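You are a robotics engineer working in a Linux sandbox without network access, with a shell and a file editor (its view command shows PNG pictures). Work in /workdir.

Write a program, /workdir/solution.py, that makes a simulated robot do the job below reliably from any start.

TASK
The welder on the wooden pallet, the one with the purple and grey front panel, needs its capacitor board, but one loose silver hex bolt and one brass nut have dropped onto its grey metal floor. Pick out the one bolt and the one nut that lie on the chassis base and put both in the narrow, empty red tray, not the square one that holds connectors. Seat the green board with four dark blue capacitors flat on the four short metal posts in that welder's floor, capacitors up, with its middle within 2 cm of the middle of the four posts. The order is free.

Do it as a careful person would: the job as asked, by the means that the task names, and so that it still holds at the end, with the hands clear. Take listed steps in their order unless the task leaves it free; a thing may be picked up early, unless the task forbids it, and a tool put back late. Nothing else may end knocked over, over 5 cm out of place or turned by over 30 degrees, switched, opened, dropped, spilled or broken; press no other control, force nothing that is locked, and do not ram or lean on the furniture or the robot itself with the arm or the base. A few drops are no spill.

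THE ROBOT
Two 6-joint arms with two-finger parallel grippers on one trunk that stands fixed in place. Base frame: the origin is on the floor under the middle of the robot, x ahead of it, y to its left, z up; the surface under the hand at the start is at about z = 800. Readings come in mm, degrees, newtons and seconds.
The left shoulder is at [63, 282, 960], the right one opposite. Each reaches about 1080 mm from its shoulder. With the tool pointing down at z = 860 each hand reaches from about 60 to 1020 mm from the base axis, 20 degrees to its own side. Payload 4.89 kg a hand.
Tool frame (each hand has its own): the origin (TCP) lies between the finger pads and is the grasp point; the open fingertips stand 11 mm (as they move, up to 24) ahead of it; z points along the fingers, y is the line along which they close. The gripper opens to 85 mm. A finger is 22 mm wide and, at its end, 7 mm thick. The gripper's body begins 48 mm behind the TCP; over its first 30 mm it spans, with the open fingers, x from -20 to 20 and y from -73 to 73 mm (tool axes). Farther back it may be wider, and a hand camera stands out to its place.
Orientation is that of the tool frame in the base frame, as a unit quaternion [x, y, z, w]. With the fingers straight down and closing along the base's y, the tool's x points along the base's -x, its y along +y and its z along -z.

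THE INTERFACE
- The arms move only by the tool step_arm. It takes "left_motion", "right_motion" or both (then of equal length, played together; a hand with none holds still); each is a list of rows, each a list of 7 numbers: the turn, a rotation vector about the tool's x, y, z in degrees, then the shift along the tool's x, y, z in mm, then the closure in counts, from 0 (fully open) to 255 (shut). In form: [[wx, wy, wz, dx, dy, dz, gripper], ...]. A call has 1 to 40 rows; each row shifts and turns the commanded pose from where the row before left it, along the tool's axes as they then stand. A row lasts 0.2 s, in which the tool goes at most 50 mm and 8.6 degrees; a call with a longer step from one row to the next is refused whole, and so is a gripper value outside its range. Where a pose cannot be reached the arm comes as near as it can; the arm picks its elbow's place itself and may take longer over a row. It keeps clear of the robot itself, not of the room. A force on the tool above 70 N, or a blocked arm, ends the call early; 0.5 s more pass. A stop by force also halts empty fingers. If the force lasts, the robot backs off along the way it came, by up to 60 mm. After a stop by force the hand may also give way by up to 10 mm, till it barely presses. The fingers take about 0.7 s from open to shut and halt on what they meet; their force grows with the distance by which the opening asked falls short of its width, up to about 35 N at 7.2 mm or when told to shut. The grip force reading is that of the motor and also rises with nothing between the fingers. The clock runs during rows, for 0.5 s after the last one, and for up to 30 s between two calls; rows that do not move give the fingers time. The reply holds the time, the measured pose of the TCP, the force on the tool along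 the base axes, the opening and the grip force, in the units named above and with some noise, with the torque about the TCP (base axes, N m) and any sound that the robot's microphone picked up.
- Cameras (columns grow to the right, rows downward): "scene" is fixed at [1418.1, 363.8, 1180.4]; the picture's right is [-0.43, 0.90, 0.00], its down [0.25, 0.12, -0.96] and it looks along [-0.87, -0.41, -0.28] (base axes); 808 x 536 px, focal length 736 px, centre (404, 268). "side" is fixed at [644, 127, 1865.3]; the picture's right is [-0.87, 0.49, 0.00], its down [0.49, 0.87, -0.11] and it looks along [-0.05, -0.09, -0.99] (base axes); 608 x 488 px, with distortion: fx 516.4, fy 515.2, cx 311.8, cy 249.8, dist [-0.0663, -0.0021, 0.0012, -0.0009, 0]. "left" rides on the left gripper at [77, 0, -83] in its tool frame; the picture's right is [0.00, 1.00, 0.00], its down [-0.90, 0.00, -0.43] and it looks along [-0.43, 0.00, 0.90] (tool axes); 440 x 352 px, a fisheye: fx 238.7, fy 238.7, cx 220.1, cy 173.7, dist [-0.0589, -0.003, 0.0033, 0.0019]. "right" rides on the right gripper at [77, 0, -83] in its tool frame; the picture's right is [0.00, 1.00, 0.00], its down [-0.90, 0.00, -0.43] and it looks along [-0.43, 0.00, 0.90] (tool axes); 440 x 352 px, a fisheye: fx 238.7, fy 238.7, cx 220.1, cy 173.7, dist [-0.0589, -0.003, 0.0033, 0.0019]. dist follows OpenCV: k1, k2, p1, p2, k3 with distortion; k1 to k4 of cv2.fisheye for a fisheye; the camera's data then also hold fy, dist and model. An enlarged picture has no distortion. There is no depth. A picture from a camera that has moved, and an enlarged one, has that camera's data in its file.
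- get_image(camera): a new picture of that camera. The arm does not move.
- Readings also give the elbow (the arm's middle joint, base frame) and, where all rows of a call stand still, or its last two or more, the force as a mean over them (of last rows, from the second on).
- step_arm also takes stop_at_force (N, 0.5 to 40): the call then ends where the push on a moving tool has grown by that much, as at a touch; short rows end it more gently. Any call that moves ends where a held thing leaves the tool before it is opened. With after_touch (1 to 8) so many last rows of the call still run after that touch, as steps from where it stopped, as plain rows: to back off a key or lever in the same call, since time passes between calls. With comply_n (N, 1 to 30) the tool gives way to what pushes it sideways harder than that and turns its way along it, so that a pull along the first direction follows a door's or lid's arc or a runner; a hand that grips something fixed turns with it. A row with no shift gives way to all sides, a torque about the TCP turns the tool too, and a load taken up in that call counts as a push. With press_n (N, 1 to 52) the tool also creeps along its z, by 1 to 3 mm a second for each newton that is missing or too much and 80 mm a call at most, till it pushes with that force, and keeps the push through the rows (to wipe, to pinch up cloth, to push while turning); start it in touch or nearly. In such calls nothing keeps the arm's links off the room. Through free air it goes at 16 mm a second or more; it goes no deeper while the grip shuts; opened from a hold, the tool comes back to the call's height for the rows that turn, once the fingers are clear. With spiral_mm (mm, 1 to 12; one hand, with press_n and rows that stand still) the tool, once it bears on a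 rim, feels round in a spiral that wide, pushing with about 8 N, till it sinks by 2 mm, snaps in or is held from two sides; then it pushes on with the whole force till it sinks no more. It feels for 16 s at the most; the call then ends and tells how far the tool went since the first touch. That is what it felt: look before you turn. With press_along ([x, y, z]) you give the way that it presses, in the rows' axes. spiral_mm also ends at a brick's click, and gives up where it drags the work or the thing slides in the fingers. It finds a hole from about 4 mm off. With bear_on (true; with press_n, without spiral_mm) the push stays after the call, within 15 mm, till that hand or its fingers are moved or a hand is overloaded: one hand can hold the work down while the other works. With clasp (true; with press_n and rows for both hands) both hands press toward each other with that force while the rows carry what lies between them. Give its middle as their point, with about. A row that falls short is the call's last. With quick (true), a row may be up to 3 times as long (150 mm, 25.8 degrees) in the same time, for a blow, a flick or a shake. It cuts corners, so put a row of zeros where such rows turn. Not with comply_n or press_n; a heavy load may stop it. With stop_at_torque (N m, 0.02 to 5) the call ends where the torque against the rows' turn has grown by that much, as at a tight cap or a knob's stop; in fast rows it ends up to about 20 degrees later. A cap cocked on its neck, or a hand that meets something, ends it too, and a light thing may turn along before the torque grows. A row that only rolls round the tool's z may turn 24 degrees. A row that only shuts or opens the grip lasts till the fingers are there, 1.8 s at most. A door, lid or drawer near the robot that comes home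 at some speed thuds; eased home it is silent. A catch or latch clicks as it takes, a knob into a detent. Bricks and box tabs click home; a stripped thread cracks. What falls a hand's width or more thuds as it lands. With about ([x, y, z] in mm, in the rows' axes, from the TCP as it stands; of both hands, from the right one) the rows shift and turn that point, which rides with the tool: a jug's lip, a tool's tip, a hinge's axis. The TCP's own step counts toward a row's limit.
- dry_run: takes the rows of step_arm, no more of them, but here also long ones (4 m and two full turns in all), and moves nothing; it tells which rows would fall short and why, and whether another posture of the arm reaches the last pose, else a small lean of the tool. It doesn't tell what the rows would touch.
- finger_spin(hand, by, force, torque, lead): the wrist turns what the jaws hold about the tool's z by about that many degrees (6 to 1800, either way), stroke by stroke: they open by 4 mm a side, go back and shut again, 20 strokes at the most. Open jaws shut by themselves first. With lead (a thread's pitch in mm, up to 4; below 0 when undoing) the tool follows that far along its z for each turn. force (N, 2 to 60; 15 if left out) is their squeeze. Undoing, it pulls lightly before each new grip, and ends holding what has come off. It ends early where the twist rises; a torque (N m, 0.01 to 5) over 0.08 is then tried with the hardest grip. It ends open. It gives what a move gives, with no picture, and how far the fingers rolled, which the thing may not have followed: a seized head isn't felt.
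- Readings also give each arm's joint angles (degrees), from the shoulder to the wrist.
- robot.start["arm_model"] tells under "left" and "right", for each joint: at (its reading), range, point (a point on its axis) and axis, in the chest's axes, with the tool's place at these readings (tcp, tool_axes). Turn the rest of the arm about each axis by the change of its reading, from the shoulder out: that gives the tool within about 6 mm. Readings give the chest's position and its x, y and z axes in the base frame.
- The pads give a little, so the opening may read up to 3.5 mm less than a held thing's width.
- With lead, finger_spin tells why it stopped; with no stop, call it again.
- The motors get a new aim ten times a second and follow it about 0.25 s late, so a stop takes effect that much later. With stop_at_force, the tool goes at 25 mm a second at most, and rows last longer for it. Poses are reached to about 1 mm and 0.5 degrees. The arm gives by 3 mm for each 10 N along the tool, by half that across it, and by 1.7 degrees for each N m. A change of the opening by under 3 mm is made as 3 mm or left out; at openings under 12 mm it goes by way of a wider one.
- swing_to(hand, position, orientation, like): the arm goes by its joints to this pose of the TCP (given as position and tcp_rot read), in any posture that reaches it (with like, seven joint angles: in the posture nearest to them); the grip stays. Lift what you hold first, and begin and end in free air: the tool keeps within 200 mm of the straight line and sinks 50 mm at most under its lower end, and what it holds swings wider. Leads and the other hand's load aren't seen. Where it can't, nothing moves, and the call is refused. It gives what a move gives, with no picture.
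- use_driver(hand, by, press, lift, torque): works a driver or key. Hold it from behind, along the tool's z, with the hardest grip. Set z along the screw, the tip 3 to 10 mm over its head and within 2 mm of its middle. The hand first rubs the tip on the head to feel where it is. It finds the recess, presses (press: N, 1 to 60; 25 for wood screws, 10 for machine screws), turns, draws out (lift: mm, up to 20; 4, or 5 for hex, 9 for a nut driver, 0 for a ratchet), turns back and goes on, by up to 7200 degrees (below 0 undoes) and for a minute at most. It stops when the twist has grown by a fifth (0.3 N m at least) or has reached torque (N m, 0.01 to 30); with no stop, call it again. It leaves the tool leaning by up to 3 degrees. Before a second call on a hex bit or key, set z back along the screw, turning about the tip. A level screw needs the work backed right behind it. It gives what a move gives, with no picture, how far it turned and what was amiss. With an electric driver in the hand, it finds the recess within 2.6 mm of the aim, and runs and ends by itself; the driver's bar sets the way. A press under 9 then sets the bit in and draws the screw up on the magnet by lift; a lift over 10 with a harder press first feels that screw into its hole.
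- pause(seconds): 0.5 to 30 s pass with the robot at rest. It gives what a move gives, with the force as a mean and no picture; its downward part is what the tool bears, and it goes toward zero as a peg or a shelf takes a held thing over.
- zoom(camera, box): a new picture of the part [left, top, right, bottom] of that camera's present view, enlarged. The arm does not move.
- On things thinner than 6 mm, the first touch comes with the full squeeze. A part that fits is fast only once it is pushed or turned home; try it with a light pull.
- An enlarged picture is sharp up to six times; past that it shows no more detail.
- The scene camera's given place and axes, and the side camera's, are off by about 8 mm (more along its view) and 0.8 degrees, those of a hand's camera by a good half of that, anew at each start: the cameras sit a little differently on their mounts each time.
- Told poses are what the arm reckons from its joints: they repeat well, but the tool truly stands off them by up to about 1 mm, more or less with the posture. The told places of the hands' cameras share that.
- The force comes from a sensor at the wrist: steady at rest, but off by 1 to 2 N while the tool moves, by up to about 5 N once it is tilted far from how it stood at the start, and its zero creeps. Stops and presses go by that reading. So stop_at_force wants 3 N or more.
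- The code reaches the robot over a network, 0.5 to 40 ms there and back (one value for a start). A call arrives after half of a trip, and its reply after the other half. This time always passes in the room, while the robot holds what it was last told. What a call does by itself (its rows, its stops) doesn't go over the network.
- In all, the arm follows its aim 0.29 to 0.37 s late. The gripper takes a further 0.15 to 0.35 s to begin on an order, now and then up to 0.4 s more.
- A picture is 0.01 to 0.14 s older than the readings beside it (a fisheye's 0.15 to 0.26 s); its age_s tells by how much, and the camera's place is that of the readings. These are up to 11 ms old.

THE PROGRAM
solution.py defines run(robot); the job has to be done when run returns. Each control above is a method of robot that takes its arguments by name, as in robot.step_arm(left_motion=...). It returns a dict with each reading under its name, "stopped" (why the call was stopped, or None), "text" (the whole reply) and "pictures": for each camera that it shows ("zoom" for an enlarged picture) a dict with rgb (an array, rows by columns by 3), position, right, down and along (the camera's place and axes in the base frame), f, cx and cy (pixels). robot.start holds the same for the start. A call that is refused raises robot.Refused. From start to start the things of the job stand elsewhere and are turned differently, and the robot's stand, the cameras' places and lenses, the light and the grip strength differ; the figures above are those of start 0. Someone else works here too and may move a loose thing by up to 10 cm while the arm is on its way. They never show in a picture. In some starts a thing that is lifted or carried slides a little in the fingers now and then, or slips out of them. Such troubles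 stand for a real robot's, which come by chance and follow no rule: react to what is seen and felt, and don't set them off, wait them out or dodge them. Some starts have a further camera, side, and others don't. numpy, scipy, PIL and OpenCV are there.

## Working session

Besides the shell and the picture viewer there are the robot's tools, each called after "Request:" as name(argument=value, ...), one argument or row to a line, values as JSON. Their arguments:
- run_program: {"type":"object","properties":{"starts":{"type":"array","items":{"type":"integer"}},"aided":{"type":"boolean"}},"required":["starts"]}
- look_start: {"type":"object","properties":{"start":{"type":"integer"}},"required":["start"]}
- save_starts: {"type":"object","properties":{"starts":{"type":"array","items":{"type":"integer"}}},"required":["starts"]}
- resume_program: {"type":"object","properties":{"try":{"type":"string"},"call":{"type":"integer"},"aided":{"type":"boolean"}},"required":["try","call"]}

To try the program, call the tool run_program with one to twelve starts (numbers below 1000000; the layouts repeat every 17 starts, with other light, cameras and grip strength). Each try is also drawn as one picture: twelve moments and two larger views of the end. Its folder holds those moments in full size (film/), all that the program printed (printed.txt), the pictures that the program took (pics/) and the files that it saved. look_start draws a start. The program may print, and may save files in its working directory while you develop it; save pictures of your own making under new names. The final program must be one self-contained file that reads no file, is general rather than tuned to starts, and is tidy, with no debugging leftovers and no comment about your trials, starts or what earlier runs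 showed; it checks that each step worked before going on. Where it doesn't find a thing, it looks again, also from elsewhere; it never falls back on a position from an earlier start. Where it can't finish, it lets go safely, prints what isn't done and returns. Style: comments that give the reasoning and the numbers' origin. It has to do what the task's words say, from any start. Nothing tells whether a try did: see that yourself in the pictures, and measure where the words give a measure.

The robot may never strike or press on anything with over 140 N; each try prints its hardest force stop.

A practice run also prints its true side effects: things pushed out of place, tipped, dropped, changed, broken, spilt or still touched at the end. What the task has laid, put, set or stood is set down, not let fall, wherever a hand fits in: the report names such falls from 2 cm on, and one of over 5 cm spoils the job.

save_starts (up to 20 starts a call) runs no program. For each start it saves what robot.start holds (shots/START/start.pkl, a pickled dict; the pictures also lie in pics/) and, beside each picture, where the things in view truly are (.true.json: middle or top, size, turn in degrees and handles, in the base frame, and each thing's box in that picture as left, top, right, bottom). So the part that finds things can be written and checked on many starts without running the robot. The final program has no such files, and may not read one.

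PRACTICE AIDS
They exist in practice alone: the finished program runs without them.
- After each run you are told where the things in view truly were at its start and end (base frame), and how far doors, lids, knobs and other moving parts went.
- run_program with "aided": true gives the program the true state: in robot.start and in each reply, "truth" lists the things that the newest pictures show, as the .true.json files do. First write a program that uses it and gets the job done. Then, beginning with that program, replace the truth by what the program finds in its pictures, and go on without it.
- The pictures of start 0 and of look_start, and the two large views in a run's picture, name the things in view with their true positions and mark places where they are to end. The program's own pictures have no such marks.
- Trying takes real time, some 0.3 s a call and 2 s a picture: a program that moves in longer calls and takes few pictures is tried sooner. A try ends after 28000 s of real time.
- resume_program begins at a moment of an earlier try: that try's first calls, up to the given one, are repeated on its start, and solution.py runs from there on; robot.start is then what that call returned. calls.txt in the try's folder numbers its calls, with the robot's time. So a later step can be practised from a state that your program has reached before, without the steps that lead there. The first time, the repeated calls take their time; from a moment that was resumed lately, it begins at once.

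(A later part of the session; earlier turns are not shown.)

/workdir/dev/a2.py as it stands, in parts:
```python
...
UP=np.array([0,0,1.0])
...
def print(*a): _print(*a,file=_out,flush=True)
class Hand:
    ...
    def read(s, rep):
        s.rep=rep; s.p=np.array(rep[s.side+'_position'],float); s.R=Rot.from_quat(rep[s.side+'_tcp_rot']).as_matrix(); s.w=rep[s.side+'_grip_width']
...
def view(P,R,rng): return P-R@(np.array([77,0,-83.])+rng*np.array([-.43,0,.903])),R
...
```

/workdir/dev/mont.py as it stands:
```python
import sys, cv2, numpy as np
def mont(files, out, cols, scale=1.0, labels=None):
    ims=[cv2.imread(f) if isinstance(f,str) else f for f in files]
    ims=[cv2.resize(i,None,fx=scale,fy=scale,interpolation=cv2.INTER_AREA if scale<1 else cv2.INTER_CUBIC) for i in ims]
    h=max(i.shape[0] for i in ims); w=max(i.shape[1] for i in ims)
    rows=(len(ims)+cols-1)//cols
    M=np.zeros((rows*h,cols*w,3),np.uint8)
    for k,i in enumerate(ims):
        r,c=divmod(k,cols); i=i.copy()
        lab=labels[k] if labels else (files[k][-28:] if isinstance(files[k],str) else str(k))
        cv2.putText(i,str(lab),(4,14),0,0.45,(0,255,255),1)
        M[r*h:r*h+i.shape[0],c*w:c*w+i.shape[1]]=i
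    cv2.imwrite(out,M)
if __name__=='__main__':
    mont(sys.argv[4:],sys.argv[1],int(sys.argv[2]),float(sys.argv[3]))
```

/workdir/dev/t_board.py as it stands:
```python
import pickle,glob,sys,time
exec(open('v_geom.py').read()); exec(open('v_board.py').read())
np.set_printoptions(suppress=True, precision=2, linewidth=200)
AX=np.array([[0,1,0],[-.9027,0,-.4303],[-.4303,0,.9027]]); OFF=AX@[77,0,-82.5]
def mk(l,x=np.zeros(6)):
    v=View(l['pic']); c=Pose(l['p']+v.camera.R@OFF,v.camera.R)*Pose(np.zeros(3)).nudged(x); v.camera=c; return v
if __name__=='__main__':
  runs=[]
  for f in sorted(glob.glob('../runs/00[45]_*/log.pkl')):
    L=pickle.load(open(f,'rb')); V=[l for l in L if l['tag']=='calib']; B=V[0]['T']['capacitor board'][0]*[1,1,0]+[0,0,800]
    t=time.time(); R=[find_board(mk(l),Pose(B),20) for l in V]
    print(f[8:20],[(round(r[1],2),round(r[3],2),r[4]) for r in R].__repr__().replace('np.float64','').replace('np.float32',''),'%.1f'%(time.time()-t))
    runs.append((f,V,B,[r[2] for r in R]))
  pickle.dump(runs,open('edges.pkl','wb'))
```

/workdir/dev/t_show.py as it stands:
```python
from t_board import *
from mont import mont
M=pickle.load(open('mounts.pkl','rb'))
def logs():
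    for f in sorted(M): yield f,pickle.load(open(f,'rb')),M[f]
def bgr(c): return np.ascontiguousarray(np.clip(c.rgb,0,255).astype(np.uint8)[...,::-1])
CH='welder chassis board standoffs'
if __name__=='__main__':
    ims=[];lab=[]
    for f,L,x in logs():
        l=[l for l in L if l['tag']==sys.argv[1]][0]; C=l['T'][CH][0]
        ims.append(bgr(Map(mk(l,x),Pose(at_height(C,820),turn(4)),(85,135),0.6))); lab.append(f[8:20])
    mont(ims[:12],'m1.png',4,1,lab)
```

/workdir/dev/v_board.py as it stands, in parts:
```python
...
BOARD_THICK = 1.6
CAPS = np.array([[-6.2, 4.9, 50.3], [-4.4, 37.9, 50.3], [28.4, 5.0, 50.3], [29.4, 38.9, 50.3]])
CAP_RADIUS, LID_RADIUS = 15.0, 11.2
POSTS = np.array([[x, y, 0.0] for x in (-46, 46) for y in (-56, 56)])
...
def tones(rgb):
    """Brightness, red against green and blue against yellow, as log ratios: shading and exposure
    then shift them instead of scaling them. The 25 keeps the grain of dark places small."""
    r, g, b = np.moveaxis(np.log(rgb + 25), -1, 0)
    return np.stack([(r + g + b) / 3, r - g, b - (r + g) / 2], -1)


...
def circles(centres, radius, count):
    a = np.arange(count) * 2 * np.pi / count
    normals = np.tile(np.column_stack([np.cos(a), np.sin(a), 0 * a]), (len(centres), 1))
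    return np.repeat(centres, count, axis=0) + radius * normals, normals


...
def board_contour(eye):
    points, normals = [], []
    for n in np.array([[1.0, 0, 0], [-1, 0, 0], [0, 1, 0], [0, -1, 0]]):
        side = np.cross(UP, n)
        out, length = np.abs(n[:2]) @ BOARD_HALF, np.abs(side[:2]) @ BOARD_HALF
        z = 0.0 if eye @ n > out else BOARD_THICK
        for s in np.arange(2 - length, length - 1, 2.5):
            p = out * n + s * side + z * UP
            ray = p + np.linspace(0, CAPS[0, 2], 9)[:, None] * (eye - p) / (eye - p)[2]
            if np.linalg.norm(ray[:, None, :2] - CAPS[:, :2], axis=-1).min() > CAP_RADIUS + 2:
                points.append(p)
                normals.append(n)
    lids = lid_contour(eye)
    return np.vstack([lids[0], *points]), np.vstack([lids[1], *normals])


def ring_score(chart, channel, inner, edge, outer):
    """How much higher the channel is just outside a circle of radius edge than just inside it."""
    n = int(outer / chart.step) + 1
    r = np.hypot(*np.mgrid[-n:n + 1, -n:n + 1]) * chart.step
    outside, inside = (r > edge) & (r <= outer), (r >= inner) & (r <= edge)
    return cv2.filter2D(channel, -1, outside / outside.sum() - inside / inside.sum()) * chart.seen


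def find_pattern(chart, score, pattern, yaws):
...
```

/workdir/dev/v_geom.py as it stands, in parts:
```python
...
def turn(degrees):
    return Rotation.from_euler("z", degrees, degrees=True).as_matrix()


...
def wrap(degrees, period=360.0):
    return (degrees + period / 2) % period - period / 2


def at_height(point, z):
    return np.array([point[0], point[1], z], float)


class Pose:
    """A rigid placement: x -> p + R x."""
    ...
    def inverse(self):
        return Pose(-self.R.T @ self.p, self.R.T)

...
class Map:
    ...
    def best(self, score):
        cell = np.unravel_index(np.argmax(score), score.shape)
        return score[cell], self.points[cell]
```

View /workdir/dev/m1.png

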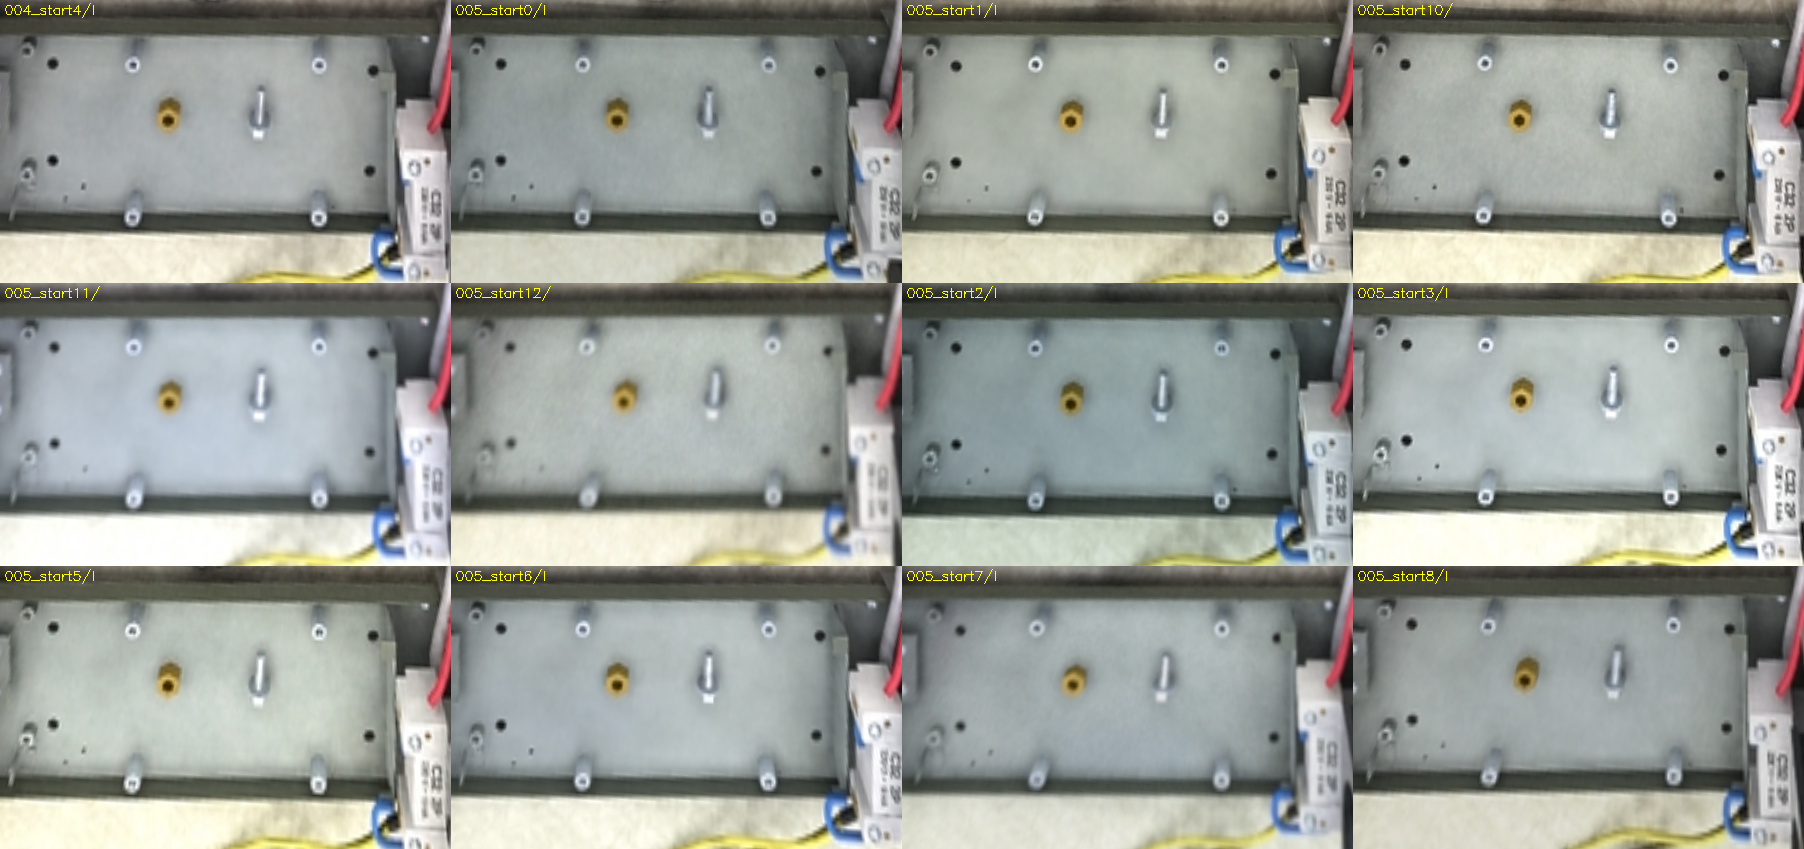

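```bash
cd /workdir/dev; python3 - <<'E'
s=open('v_board.py').read()
s=s.replace("[[-6.2, 4.9, 50.3], [-4.4, 37.9, 50.3], [28.4, 5.0, 50.3], [29.4, 38.9, 50.3]]","[[-6.0, 4.5, 50.5], [-4.1, 37.4, 50.5], [28.6, 4.6, 50.5], [29.6, 38.4, 50.5]]").replace("15.0, 11.2","15.0, 11.1")
s=s.replace("        z = 0.0 if eye @ n > out else BOARD_THICK\n","").replace("s * side + z * UP","s * side + BOARD_THICK * UP")
open('v_board.py','w').write(s)
E
cat > t1.py <<'E'
from t_show import *
ims=[];lab=[]
for f,L,x in list(logs())[1:7]:
    for tag in ('chassis far','chassis far zoom'):
        l=[l for l in L if l['tag']==tag][0]; C=l['T'][CH][0]
        ims.append(l['pic']['rgb'][...,::-1].copy()); lab.append(f[8:20]+str(C))
mont(ims[:12],'m1.png',4,1,lab)
E
python3 t1.py
```

```text
(no output)
```

View /workdir/dev/m1.png

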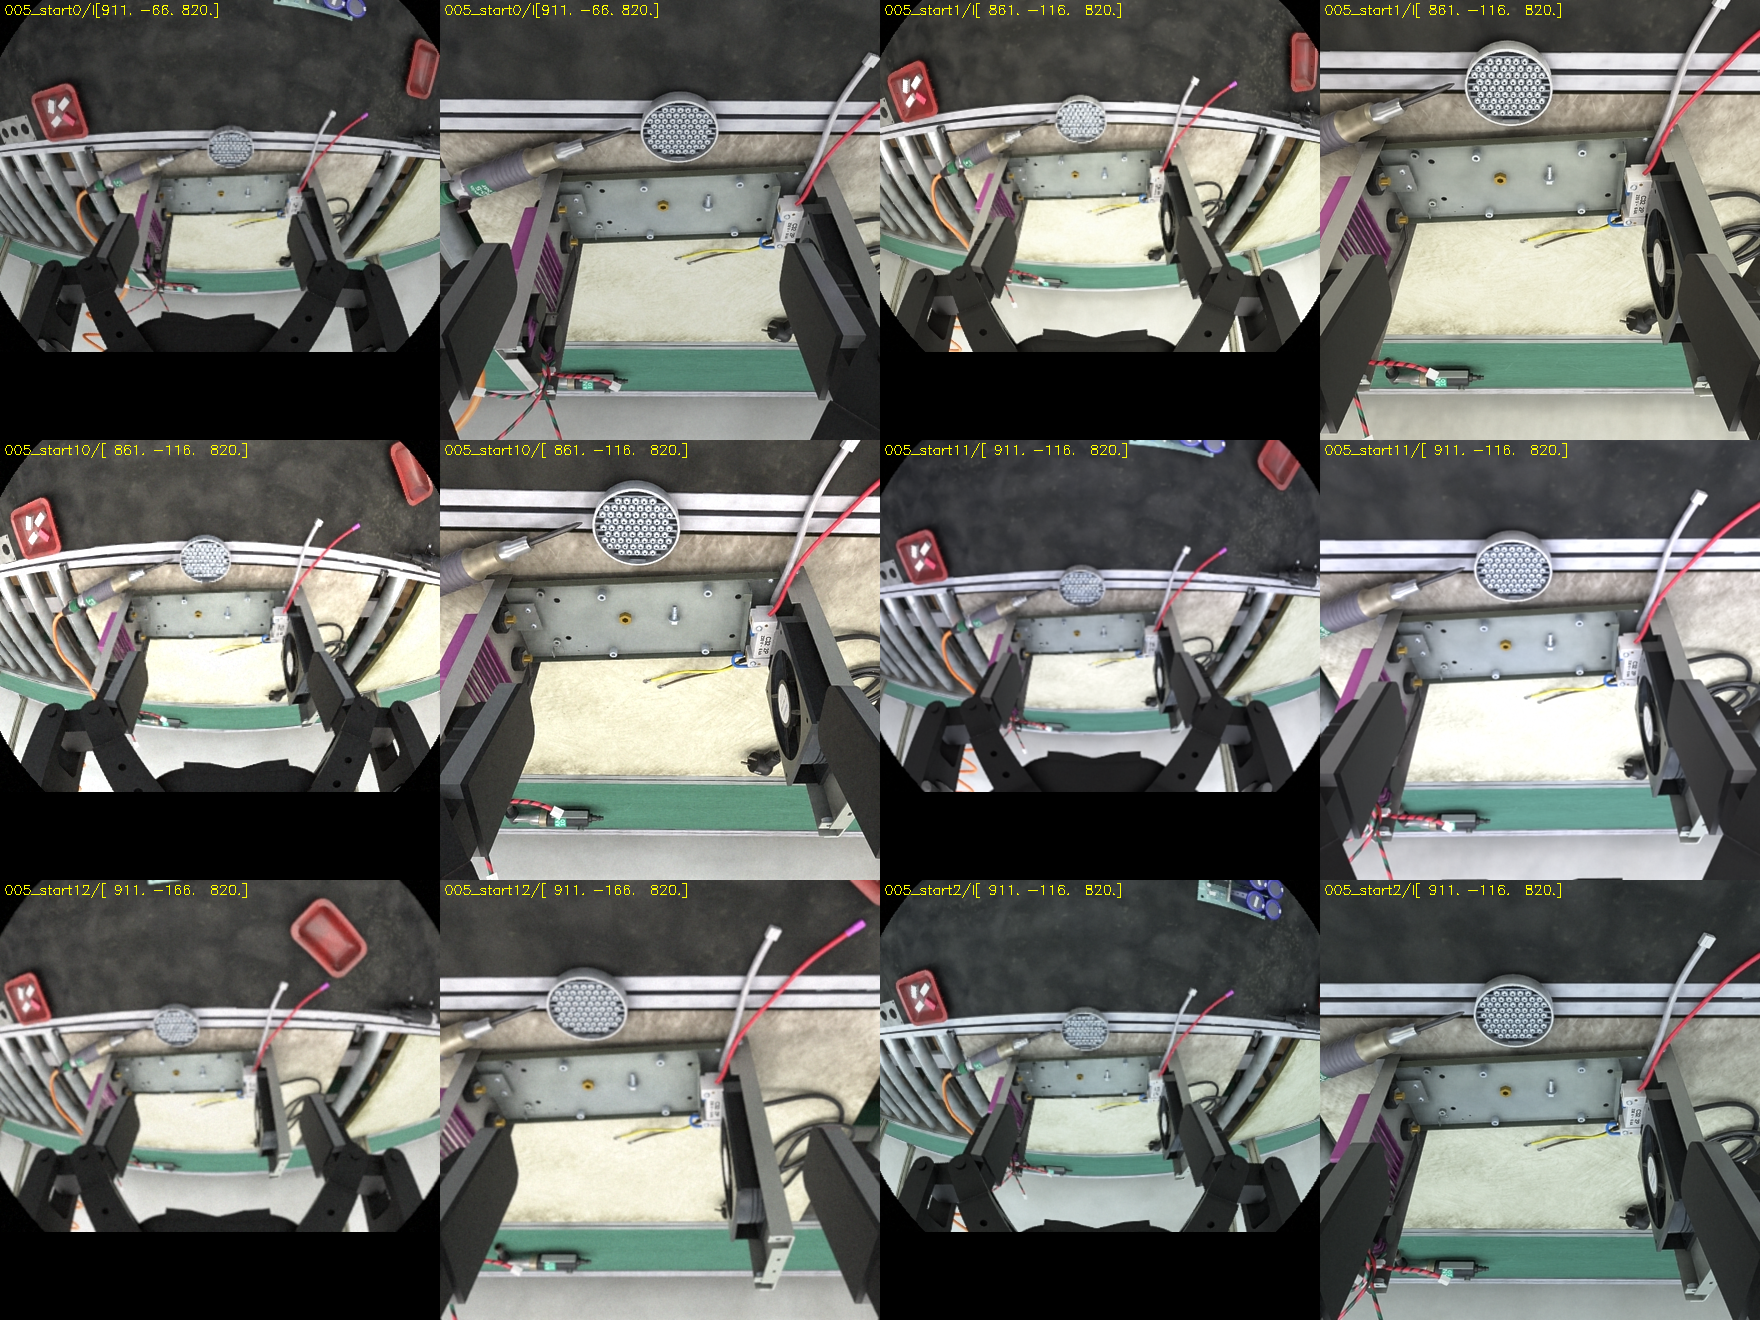

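```bash
cd /workdir/dev; cat > v_posts.py <<'E'

POST_TOP = 820.0


def post_contour(eye):
    holes, rims = circles(POSTS, POST_HOLE, 12), circles(POSTS, POST_RADIUS, 24)
    far = np.sum(rims[1] * (eye - rims[0]), axis=1) < 0
    return np.vstack([holes[0], rims[0][far]]), np.vstack([holes[1], rims[1][far]])


def post_score(chart):
    """A dark spot that has a brighter ring on every side of it."""
    grey = cv2.GaussianBlur(tones(chart.rgb)[..., 0], (0, 0), 0.6 / chart.step)
    ring = [cv2.warpAffine(grey, np.array([[1, 0, x], [0, 1, y]]), grey.shape[::-1])
            for x, y, _ in circles(np.zeros((1, 3)), 3.3 / chart.step, 12)[0]]
    return (np.sort(ring, axis=0)[1] - grey) * chart.seen
E
cat > t2.py <<'E'
from t_show import *
exec(open('v_posts.py').read())
for f,L,x in logs():
  out=f[8:19]
  for tag in ('chassis far zoom','chassis','chassis2'):
    l=[l for l in L if l['tag']==tag][0]; C=l['T'][CH][0]; v=mk(l,x)
    ch=Map(v,Pose([900,-110,820]),(200,250),0.7)
    for name,sc in (('ring',ring_score(ch,tones(ch.rgb)[...,0],0,2.1,4.5)),('min',post_score(ch))):
        val,P=find_pattern(ch,sc,POSTS,np.arange(-30,30.1,1))
        s2=sc.copy()
        for q in Pose(C,turn(4))(POSTS)[[0,3]]: s2[np.linalg.norm(ch.points-q,axis=-1)<5]=0
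        v2,_=find_pattern(ch,s2,POSTS,np.arange(-30,30.1,1))
        out+=' | %s %.2f/%.2f %4.1f'%(name,val,v2,np.linalg.norm(P.p-C))
  print(out)
E
export OMP_NUM_THREADS=1; timeout 500 python3 t2.py
```

```text
004_start4/ | ring 0.42/0.42 97.9 | min 0.51/0.14  0.4 | ring 0.59/0.31  1.0 | min 0.74/0.15  0.3 | ring 0.56/0.23  0.7 | min 0.68/0.04  0.7
005_start0/ | ring 0.37/0.37 211.7 | min 0.36/0.21  1.4 | ring 0.55/0.36  0.8 | min 0.74/0.09  0.8 | ring 0.53/0.27  0.2 | min 0.64/0.07  0.8
005_start1/ | ring 0.42/0.42 119.3 | min 0.51/0.12  0.4 | ring 0.56/0.33  1.0 | min 0.75/0.08  1.0 | ring 0.51/0.24  1.0 | min 0.64/0.06  1.0
005_start10 | ring 0.44/0.44 119.3 | min 0.56/0.19  1.3 | ring 0.57/0.28  1.0 | min 0.71/0.10  1.0 | ring 0.52/0.24  0.4 | min 0.60/0.06  1.0
005_start11 | ring 0.33/0.33 103.6 | min 0.18/0.12  0.6 | ring 0.43/0.35  0.6 | min 0.61/0.06  0.6 | ring 0.42/0.26  0.4 | min 0.57/0.08  0.6
005_start12 | ring 0.29/0.29 98.9 | min 0.13/0.13 104.0 | ring 0.36/0.30  1.4 | min 0.55/0.09  1.4 | ring 0.40/0.22  0.2 | min 0.56/0.05  0.7
005_start2/ | ring 0.34/0.34 116.1 | min 0.36/0.12  0.6 | ring 0.51/0.30  0.6 | min 0.68/0.06  0.4 | ring 0.49/0.23  0.4 | min 0.59/0.05  0.9
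005_start3/ | ring 0.40/0.40 107.3 | min 0.53/0.16  1.9 | ring 0.60/0.30  1.1 | min 0.74/0.13  1.6 | ring 0.51/0.25  0.4 | min 0.62/0.04  0.4
005_start5/ | ring 0.38/0.38 106.8 | min 0.32/0.13  0.3 | ring 0.61/0.37  0.3 | min 0.74/0.13  0.3 | ring 0.53/0.30  0.7 | min 0.62/0.06  0.3
005_start6/ | ring 0.35/0.35 105.2 | min 0.34/0.19  1.8 | ring 0.52/0.27  0.6 | min 0.67/0.12  0.6 | ring 0.46/0.22  0.6 | min 0.58/0.06  0.6
005_start7/ | ring 0.31/0.31 118.8 | min 0.21/0.10  2.4 | ring 0.40/0.29  1.6 | min 0.60/0.08  1.6 | ring 0.35/0.23  1.6 | min 0.49/0.07  1.6
005_start8/ | ring 0.34/0.34 113.7 | min 0.27/0.15  4.5 | ring 0.59/0.27  1.7 | min 0.79/0.07  1.5 | ring 0.52/0.26  1.1 | min 0.66/0.04  1.5
005_start9/ | ring 0.39/0.39 120.3 | min 0.48/0.14  1.6 | ring 0.56/0.31  1.1 | min 0.75/0.10  1.1 | ring 0.52/0.26  0.6 | min 0.64/0.05  1.1
```

```bash
cd /workdir/dev; cat > t3.py <<'E'
from t_show import *
ims=[]
for f,L,x in logs():
  out=f[8:19]
  for tag in ('survey','chassis far'):
    l=[l for l in L if l['tag']==tag][0]; C=l['T'][CH][0]; v=mk(l,x)
    ch=Map(v,Pose([950,0,820]),(400,700),3)
    r,g,b=np.moveaxis(np.log(ch.rgb+25),-1,0)
    m=(np.minimum(r,b)-g>0.2)&ch.seen
    n,lab,st,_=cv2.connectedComponentsWithStats(cv2.morphologyEx(m.astype(np.uint8),cv2.MORPH_CLOSE,np.ones((5,5))))
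    if n>1:
        k=1+np.argmax(st[1:,4]); P=ch.points[lab==k]; q=P[np.argmin(np.linalg.norm(P-v.camera.p,axis=1))]
        out+=' | %s %s'%(q-C,np.sort(st[1:,4])[::-1][:3]*9)
    if tag!='survey': im=bgr(ch); im[m]=(0,255,0); ims.append(im)
  print(out)
mont(ims[:12],'m1.png',4,1)
E
export OMP_NUM_THREADS=1; timeout 500 python3 t3.py
```

```text
004_start4/ | [-224.  224.    0.] [225] | [  43. -196.    0.] [2907 1863 1044]
005_start0/ | [-222.  222.    0.] [252  27] | [  51. -189.    0.] [2124 1962 1764]
005_start1/ | [ -10. -223.    0.] [630 405 234] | [  26. -199.    0.] [2376 1710  216]
005_start10 | [ -16. -220.    0.] [1044  756  216] | [  23. -199.    0.] [1998 1809  198]
005_start11 | [  -6. -214.    0.] [855 639 324] | [  -6. -202.    0.] [2016  729  504]
005_start12 | [  75. -296.    0.] [279 252  63] | [  -3. -212.    0.] [1746  819  261]
005_start2/ | [  -3. -217.    0.] [1125  234   36] | [  42. -199.    0.] [2403 2259  225]
005_start3/ | [  -9. -217.    0.] [1368  261   81] | [  36. -199.    0.] [2592 2556  216]
005_start5/ | [-224.  224.    0.] [243 234] | [ 115. -193.    0.] [333 252 234]
005_start6/ | [-225.  225.    0.] [288  90] | [  -9. -195.    0.] [2286 2259 1674]
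005_start7/ | [  17. -215.    0.] [576 531 270] | [  17. -206.    0.] [2583 2079 1494]
005_start8/ | [-227.  235.    0.] [261  45] | [  -2. -212.    0.] [2259  252  108]
005_start9/ | [  20. -204.    0.] [1332 1233  243] | [  38. -189.    0.] [2304 2106  720]
```

View /workdir/dev/m1.png

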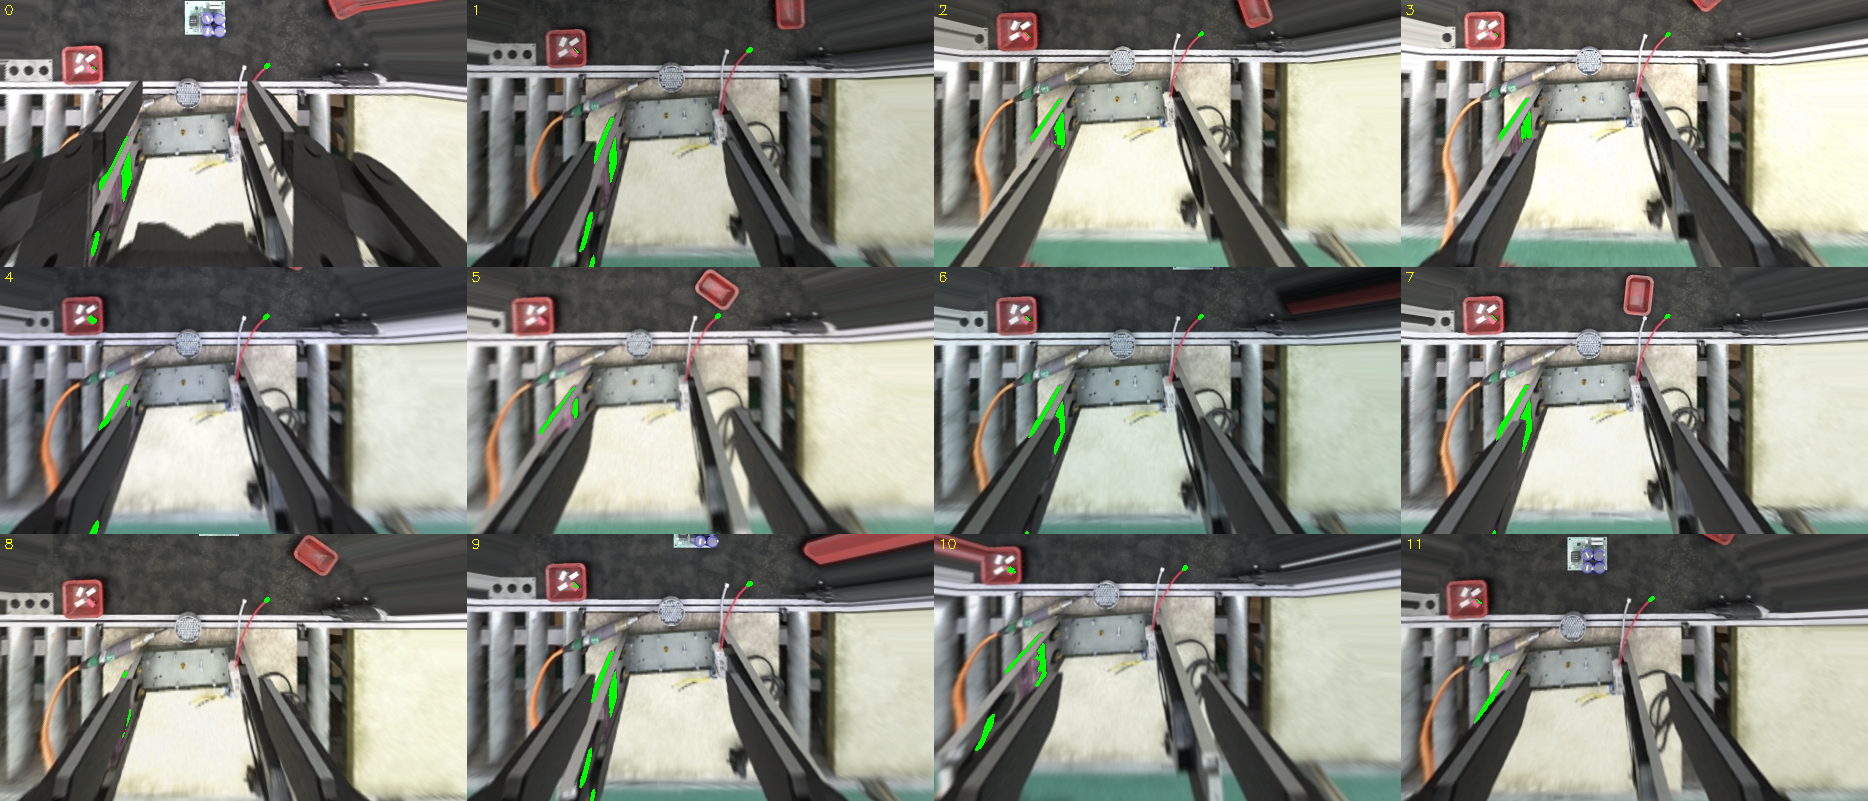

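```bash
cd /workdir/dev; cat > v_parts.py <<'E'

def prism(radius, sides, start, end):
    """The corners of a prism round the z axis."""
    return circles(np.array([[0, 0, start], [0, 0, end]]), radius, sides)[0]


def lying(solids, tilt):
    R = Rotation.from_euler("y", 90 - tilt, degrees=True).as_matrix()
    return [solid @ R.T for solid in solids]


NUT = [prism(7.5, 6, -3.25, 3.25) @ turn(0).T]
BOLT = lying([prism(3, 12, -15.5, 0), prism(6.5, 16, -0.6, 0.6), prism(4.6, 6, 0, 5.5)], 11)


def outline(solids, pose, eye, step):
    """The silhouette of convex solids as cast from the eye on the level of their origin."""
    n = int(24 / step)
    mask = np.zeros((2 * n + 1, 2 * n + 1), np.uint8)
    for solid in solids:
        p = pose(solid)
        p = eye + (p - eye) * ((pose.p[2] - eye[2]) / (p[:, 2:] - eye[2])) - pose.p
        cv2.fillConvexPoly(mask, cv2.convexHull(np.int32(16 * (p[:, 1::-1] / step + n))), 255, cv2.LINE_AA, 4)
    return mask
E
cat > t4.py <<'E'
from t_show import *
exec(open('v_parts.py').read())
ims=[]
for f,L,x in list(logs())[:4]:
  for name,S,z,dx in (('brass nut',NUT,813.25,0),('hex bolt',BOLT,816.4,5)):
   for tag in ('near ','hover ','chassis'):
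    l=[l for l in L if l['tag'] in (tag,tag+name)][0]; v=mk(l,x); C,yaw,_=l['T'][name]
    P=Pose(at_height(C+[dx,0,0],z),turn(4)); ch=Map(v,Pose(P.p),24,0.16); im=bgr(ch)
    m=outline(S,P,v.camera.p,0.16); cs,_=cv2.findContours((m>127).astype(np.uint8),0,1); cv2.drawContours(im,cs,-1,(0,0,255),1); ims.append(im)
   print(C,yaw,l['truth'].get(name))
mont(ims,'m1.png',6,1)
E
export OMP_NUM_THREADS=1; timeout 500 python3 t4.py | head -4
```

```text
[ 956. -152.  813.] -90.0 {'name': 'brass nut', 'centre': [956.0, -152.0, 813.0], 'size': [13.0, 15.0, 6.0], 'yaw': -90.0, 'tilt': 0, 'foot_top_z': [810.0, 816.0]}
[947. -97. 814.] -90.0 {'name': 'hex bolt', 'centre': [947.0, -97.0, 814.0], 'size': [13.0, 11.0, 21.0], 'yaw': -90.0, 'tilt': 101, 'foot_top_z': [807.0, 822.0]}
[ 906. -102.  813.] -90.0 {'name': 'brass nut', 'centre': [906.0, -102.0, 813.0], 'size': [13.0, 15.0, 6.0], 'yaw': -90.0, 'tilt': 0, 'foot_top_z': [810.0, 816.0]}
[897. -47. 814.] -90.0 {'name': 'hex bolt', 'centre': [897.0, -47.0, 814.0], 'size': [13.0, 11.0, 21.0], 'yaw': -90.0, 'tilt': 101, 'foot_top_z': [807.0, 822.0]}
```

View /workdir/dev/m1.png

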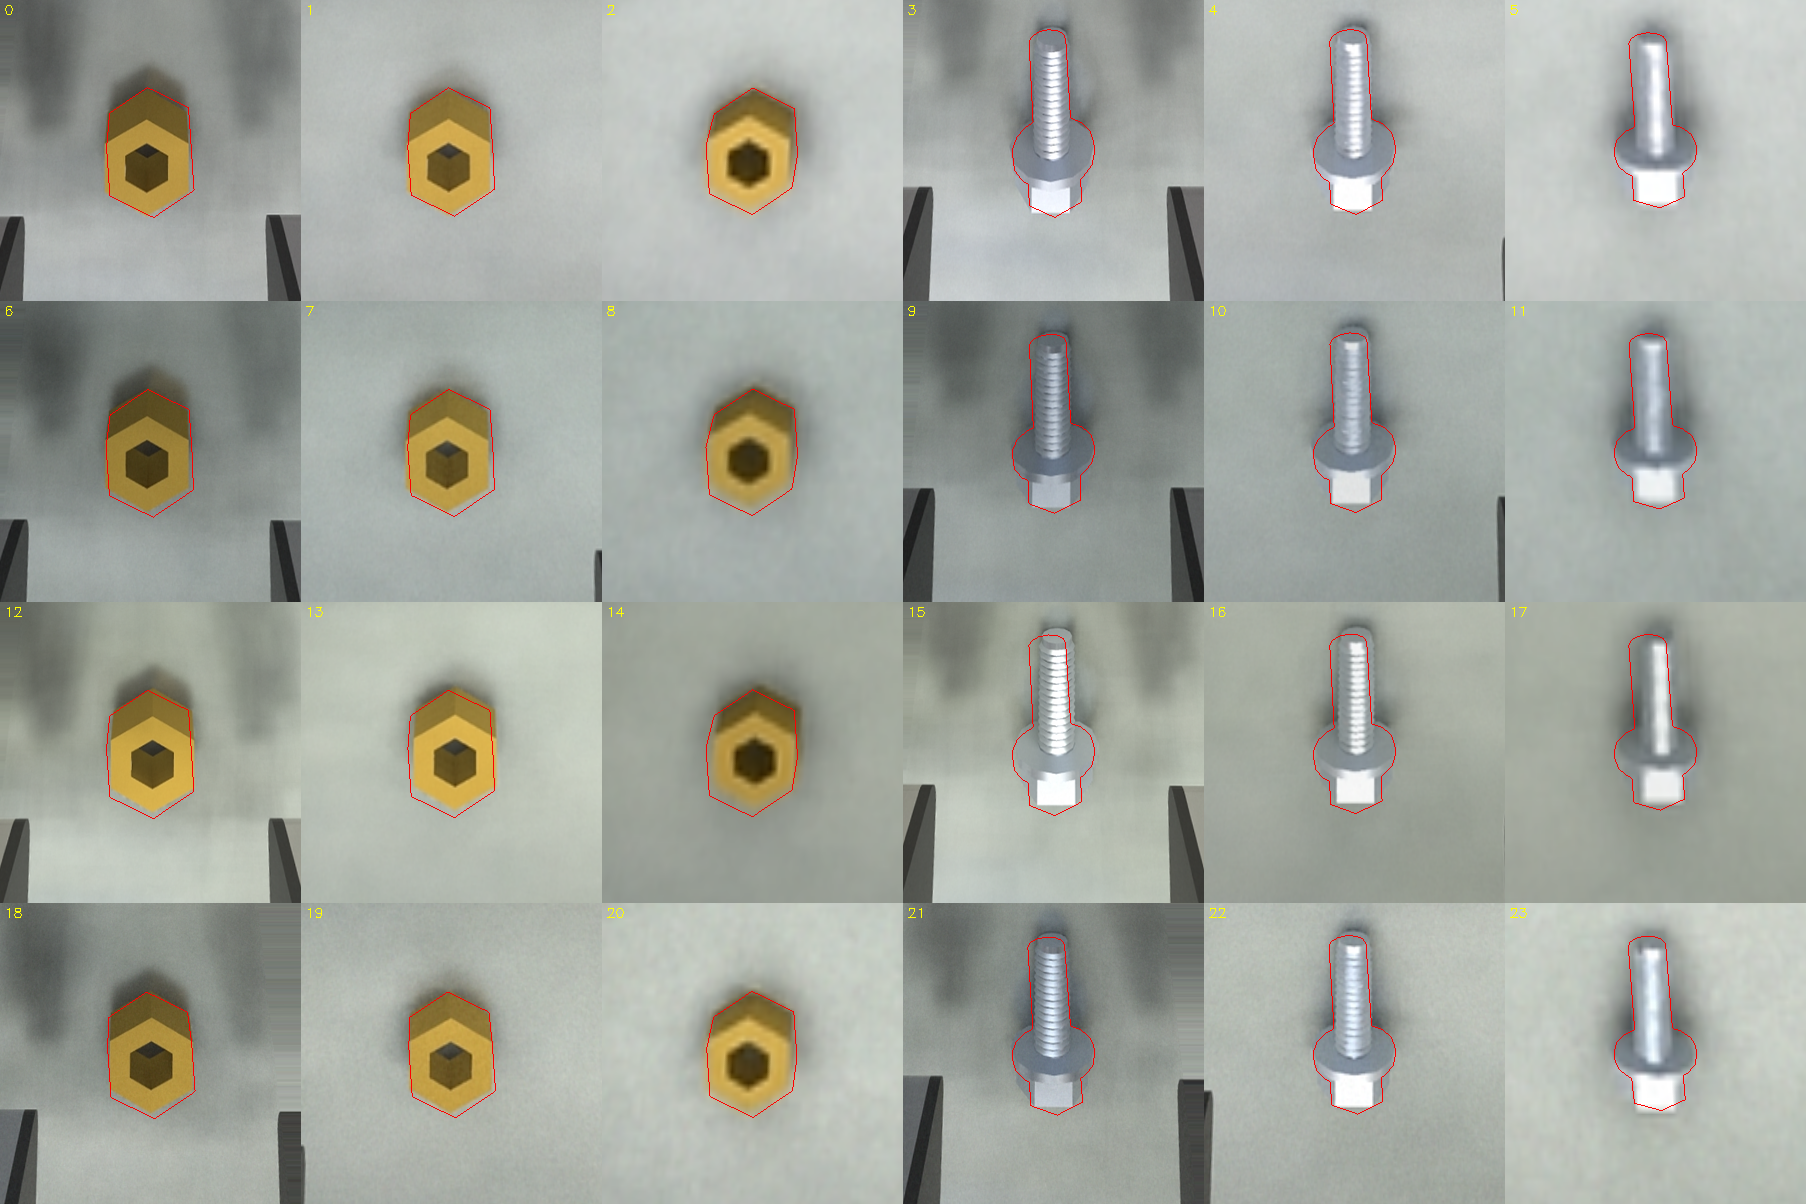

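```bash
cd /workdir/dev; cat > v_parts.py <<'E'

def prism(radius, sides, start, end):
    """The corners of a prism round the z axis."""
    return circles(np.array([[0, 0, start], [0, 0, end]]), radius, sides)[0]


def lying(solids, tilt):
    R = Rotation.from_euler("y", 90 - tilt, degrees=True).as_matrix()
    return [solid @ R.T for solid in solids]


class Part:
    def __init__(self, name, solids, period, brass):
        self.name, self.solids, self.period, self.brass = name, solids, period, brass
        self.height = -min(solid[:, 2].min() for solid in solids)


NUT = Part("nut", [prism(7.5, 6, -3.25, 3.25)], 60, True)
BOLT = Part("bolt", lying([prism(3, 12, -15.5, 0), prism(6.5, 16, -0.6, 0.6), prism(5, 12, 0, 5)], 11), 360, False)


def silhouette(part, pose, eye, step):
    """The silhouette of convex solids as cast from the eye on the level of their origin."""
    n = int(22 / step)
    mask = np.zeros((2 * n + 1, 2 * n + 1), np.uint8)
    for solid in part.solids:
        p = pose(solid)
        p = eye + (p - eye) * ((pose.p[2] - eye[2]) / (p[:, 2:] - eye[2])) - pose.p
        cv2.fillConvexPoly(mask, cv2.convexHull(np.int32(16 * (p[:, 1::-1] / step + n))), 1, cv2.LINE_8, 4)
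    return mask


def likeness(chart, part):
    """From 0 to 1: how much each cell stands out from the ground about it, in the part's own way."""
    smooth = cv2.GaussianBlur(chart.rgb, (0, 0), 0.3 / chart.step)
    tone = tones(smooth)
    ground = tones(cv2.medianBlur(smooth.astype(np.uint8), 2 * int(14 / chart.step) + 1).astype(np.float32))
    r, g, b = np.moveaxis(np.log(smooth + 25), -1, 0)
    brass = np.clip((np.minimum(r, g) - b - 0.12) / 0.12, 0, 1)
    if part.brass:
        return brass
    apart = np.linalg.norm((tone - ground) * EDGE_WEIGHTS, axis=-1)
    detail = np.hypot(*np.gradient(tone[..., 0], chart.step))
    not_red = np.clip((0.3 - tone[..., 1]) / 0.15, 0, 1)
    return np.clip(np.maximum(apart / A, detail / D), 0, 1) * (1 - brass) * not_red
A, D = 0.3, 0.12


def match(chart, part, yaws, allowed=True):
    like = (likeness(chart, part) * chart.seen).astype(np.float32)
    found = []
    for yaw in yaws:
        inside = silhouette(part, Pose(chart.frame.p, turn(yaw)), chart.view.camera.p, chart.step)
        gap = cv2.distanceTransform(1 - inside, cv2.DIST_L2, 3) * chart.step
        around = (gap > 0.5) & (gap < 5)
        score = cv2.filter2D(like, -1, inside / inside.sum() - around / around.sum())
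        value, point = chart.best(score * allowed)
        found.append((value, Pose(point, turn(yaw))))
    return max(found, key=lambda f: f[0])


def find_part(view, part, ground, half, allowed=lambda points: True):
    chart = Map(view, Pose(ground + part.height * UP), np.add(half, 25), 0.5)
    within = (np.abs(chart.x) < np.broadcast_to(half, 2)[0]) & (np.abs(chart.y) < np.broadcast_to(half, 2)[1])
    _, pose = match(chart, part, range(0, part.period, 15), within & allowed(chart.points))
    chart = Map(view, Pose(pose.p), 26, 0.25)
    near = np.hypot(chart.x, chart.y) < 12
    return match(chart, part, [pose.yaw + flip + d for flip in range(0, part.period, 180) for d in range(-15, 16, 3)], near)
E
cat > t5.py <<'E'
from t_show import *
exec(open('v_parts.py').read())
if len(sys.argv)>1: A,D=float(sys.argv[1]),float(sys.argv[2])
POSTS=np.array([[x, y, 0.0] for x in (-46, 46) for y in (-56, 56)])
for name,S,dx in (('brass nut',NUT,0),('hex bolt',BOLT,5)):
 print(name)
 for f,L,x in list(logs()):
   out=f[8:19]
   for tag in ('chassis','chassis2','hover ','near ','tray after'):
    ll=[l for l in L if l['tag'] in (tag,tag+name)]
    if not ll: continue
    l=ll[-1]; v=mk(l,x); C,yaw,_=l['T'][name]; W=Pose(at_height(l['T'][CH][0],810),turn(4))
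    floor=lambda P:(np.abs(W.inverse()(P)[...,0])<52)&(np.abs(W.inverse()(P)[...,1])<100)
    if tag[:2]=='ch': g,h,al=W.p,(60,105),floor
    elif tag[0]=='t': g,h,al=at_height(l['T']['red bolt tray'][0],804),50,lambda P:True
    else: g,h,al=at_height(C,810),20,floor
    val,P=find_part(v,S,g,h,al)
    v2,P2=find_part(v,S,g,h,lambda Q:al(Q)&(np.linalg.norm((Q-C)[...,:2],axis=-1)>25)) if tag[0] in 'ct' else (0,0)
    e=P([-dx,0,0])-C
    out+=' | %.2f/%.2f %4.1f %4.1f %3.0f'%(val,v2,e[0],e[1],wrap(P.yaw,S.period))
   print(out)
E
export OMP_NUM_THREADS=1; time timeout 500 python3 t5.py
```

```text
brass nut
004_start4/ | 0.97/0.00  0.0 -0.2  -3 | 0.96/0.00  0.2 -0.5  -6 | 0.97/0.00  0.0 -0.5   0 | 0.97/0.00  0.0 -0.5   0 | 0.98/0.00  0.5 -0.5  -9
005_start0/ | 0.96/0.00 -0.8 -0.2  -3 | 0.96/0.00 -0.5  0.0  -6 | 0.97/0.00 -0.5 -0.5   0 | 0.96/0.00 -0.8 -0.5   0 | 0.94/0.00 -0.5 -1.0 -15
005_start1/ | 0.99/0.00 -0.8  0.8  -3 | 0.98/0.00 -1.2  0.8   0 | 0.98/0.00 -1.0  0.5  -3 | 0.97/0.00 -0.8  0.2   0 | 0.99/0.00 -0.2 -0.5 -18
005_start10 | 0.98/0.00 -0.2 -0.2   0 | 0.98/0.00 -0.8  0.0  -3 | 0.97/0.00 -0.5 -0.2   0 | 0.96/0.00 -0.8  0.0   0 | 0.51/0.00 -0.8 -0.8 -15
005_start11 | 0.90/0.00 -0.5  0.0 -12 | 0.91/0.00 -0.2  0.0 -12 | 0.93/0.00 -0.8 -0.2   0 | 0.94/0.00 -0.2 -0.2   3 | 0.48/0.00  0.0 -0.5 -12
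005_start12 | 0.94/0.00 -0.8  1.2  -3 | 0.96/0.00  0.2  0.5  -3 | 0.96/0.00 -0.2  0.2  -3 | 0.96/0.00 -0.5  0.0   0 | 0.98/0.00 -0.8 -0.5 -27
005_start2/ | 0.94/0.00  0.0  0.2  -6 | 0.94/0.00  0.5  0.0   0 | 0.95/0.00 -0.5 -0.2  -3 | 0.97/0.00 -0.2 -0.5   0
005_start3/ | 0.96/0.00 -0.8 -0.2  -3 | 0.97/0.00  0.0 -0.5  -3 | 0.97/0.00 -0.5 -0.5   3 | 0.97/0.00 -0.2 -0.8   0 | 0.99/0.00 -1.0 -1.0  27
005_start5/ | 0.98/0.01 -0.2  0.0  -3 | 0.99/0.00 -0.2  0.0   0 | 0.99/0.00 -0.2 -0.2   0 | 0.98/0.00 -0.2 -0.2   0 | 0.98/0.01  0.5  0.5 -18
005_start6/ | 0.96/0.00 -0.2 -0.2  -3 | 0.95/0.00  0.0 -0.5  -3 | 0.96/0.00 -0.2 -0.5   0 | 0.97/0.00  0.2 -0.5   0 | 0.99/0.00 -0.2 -1.2  -9
005_start7/ | 0.93/0.00 -1.8  0.8  -9 | 0.93/0.00 -1.8  0.8  -9 | 0.94/0.00 -1.5  0.2  -3 | 0.94/0.00 -1.2  0.2   3 | 0.96/0.00 -1.5 -0.5  -9
005_start8/ | 0.96/0.00 -1.8  0.2  -3 | 0.96/0.00 -1.2  0.0  -3 | 0.96/0.00 -1.5 -0.5   3 | 0.95/0.00 -1.8 -0.5   0 | 0.84/0.00 -0.5 -1.5 -15
005_start9/ | 0.95/0.00 -0.5  0.0   0 | 0.96/0.00 -0.5  0.0  -3 | 0.96/0.00 -0.8  0.0   3 | 0.97/0.00 -1.0 -0.5   0 | 0.97/0.00 -0.5  0.0  -3
hex bolt
004_start4/ | 0.56/0.53 -1.5  0.0   0 | 0.61/0.40 -2.0 -0.8   0 | 0.63/0.00 -2.5 -0.2   0 | 0.63/0.00 -1.8 -0.8   0 | 0.63/0.50  1.6  0.4  51
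005_start0/ | 0.57/0.49 -1.2 -0.5   3 | 0.61/0.42 -2.2 -0.2   0 | 0.65/0.00 -2.8  0.0   0 | 0.66/0.00 -1.7  0.3  -3 | 0.66/0.52  1.7  1.7  45
005_start1/ | 0.61/0.50 -1.7  0.2   3 | 0.62/0.49 -3.0 -0.0   3 | 0.64/0.00 -3.5  0.0   0 | 0.57/0.00 23.1 -21.0 168 | 0.74/0.45 -0.0  1.5  45
005_start10 | 0.56/0.45  6.0 -0.2 -174 | 0.62/0.49 -1.7 -0.8   6 | 0.63/0.00 -2.7  0.0  -3 | 0.63/0.00 -1.2 -0.8   0 | 0.77/0.42  1.4  1.5  48
005_start11 | 0.58/0.51  6.0  0.0 -174 | 0.60/0.48 -1.2 -0.5   0 | 0.63/0.00 -2.7  0.0  -3 | 0.59/0.00  4.8 -0.2 -180 | 0.54/0.52  6.6  4.9 -39
005_start12 | 0.55/0.50  3.7  1.0 -177 | 0.59/0.49  6.2  0.5 -174 | 0.61/0.00 -2.5  0.8  -3 | 0.59/0.00  5.0  0.5 -180 | 0.71/0.45  1.6 -0.2  33
005_start2/ | 0.58/0.49 -1.0  0.2   0 | 0.62/0.48 -0.5 -0.3   3
005_start3/ | 0.56/0.49 -2.5 -0.5   0 | 0.63/0.47 -1.5 -1.0   3 | 0.66/0.00 -2.5 -0.2   0 | 0.65/0.00 -2.0 -0.5   0 | 0.69/0.46  1.4  1.0  30
005_start5/ | 0.56/0.49  5.7  0.3 -174 | 0.61/0.49  5.9  0.3 -171 | 0.64/0.00 -3.0  0.0   0 | 0.63/0.00  6.2 -0.2 -180 | 0.71/0.39  0.6  1.1  39
005_start6/ | 0.57/0.48 -1.0 -0.2   0 | 0.63/0.44 -0.2 -0.8   3 | 0.63/0.00 -1.7 -0.2  -3 | 0.62/0.00 -1.2 -0.5   0 | 0.81/0.47  0.8 -0.6  42
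005_start7/ | 0.59/0.50 -2.8  0.0   0 | 0.63/0.47 -2.2 -0.5   3 | 0.63/0.00 -3.5  0.2   0 | 0.60/0.00 -2.8 -0.2   0 | 0.66/0.42 -0.7 -0.0  54
005_start8/ | 0.58/0.48 -2.7 -0.3   3 | 0.63/0.44 -3.2 -1.0   3 | 0.65/0.00 -3.5 -0.2   0 | 0.65/0.00 -2.8 -0.5   0 | 0.62/0.41  0.4  0.1  39
005_start9/ | 0.59/0.51 -1.7 -0.0   3 | 0.63/0.51 -2.2 -0.5   3 | 0.65/0.00 -1.7 -0.3   3 | 0.65/0.00 -2.0 -0.3   3 | 0.62/0.44  0.2  0.4  66
real	0m30.125s
user	0m29.444s
sys	0m0.742s
```

```bash
cd /workdir/dev; cat > t6.py <<'E'
from t_show import *
exec(open('v_parts.py').read())
ims=[]
LL=list(logs())
for f,L,x in [LL[i] for i in (1,2,4,5,8)]:
   for tag in ('chassis','near hex bolt','tray after'):
    l=[l for l in L if l['tag']==tag][-1]; v=mk(l,x); C,yaw,_=l['T']['hex bolt']
    ch=Map(v,Pose(C+[0,0,2]),25,0.25); ims.append(bgr(ch))
    t=tones(cv2.GaussianBlur(ch.rgb,(0,0),0.25/ch.step)); d=np.sqrt(sum((g**2*EDGE_WEIGHTS**2).sum(-1) for g in np.gradient(t,ch.step,axis=(0,1))))
    ims.append(cv2.cvtColor(np.uint8(np.clip(d/0.25,0,1)*255),cv2.COLOR_GRAY2BGR))
    t=tones(cv2.GaussianBlur(ch.rgb,(0,0),0.6/ch.step)); t=t-cv2.GaussianBlur(t,(0,0),8/ch.step)
    ims.append(np.uint8(np.clip(128+t[...,::-1]*[800,800,200],0,255)))
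mont(ims,'m1.png',9,1)
E
export OMP_NUM_THREADS=1; timeout 500 python3 t6.py
```

```text
(no output)
```

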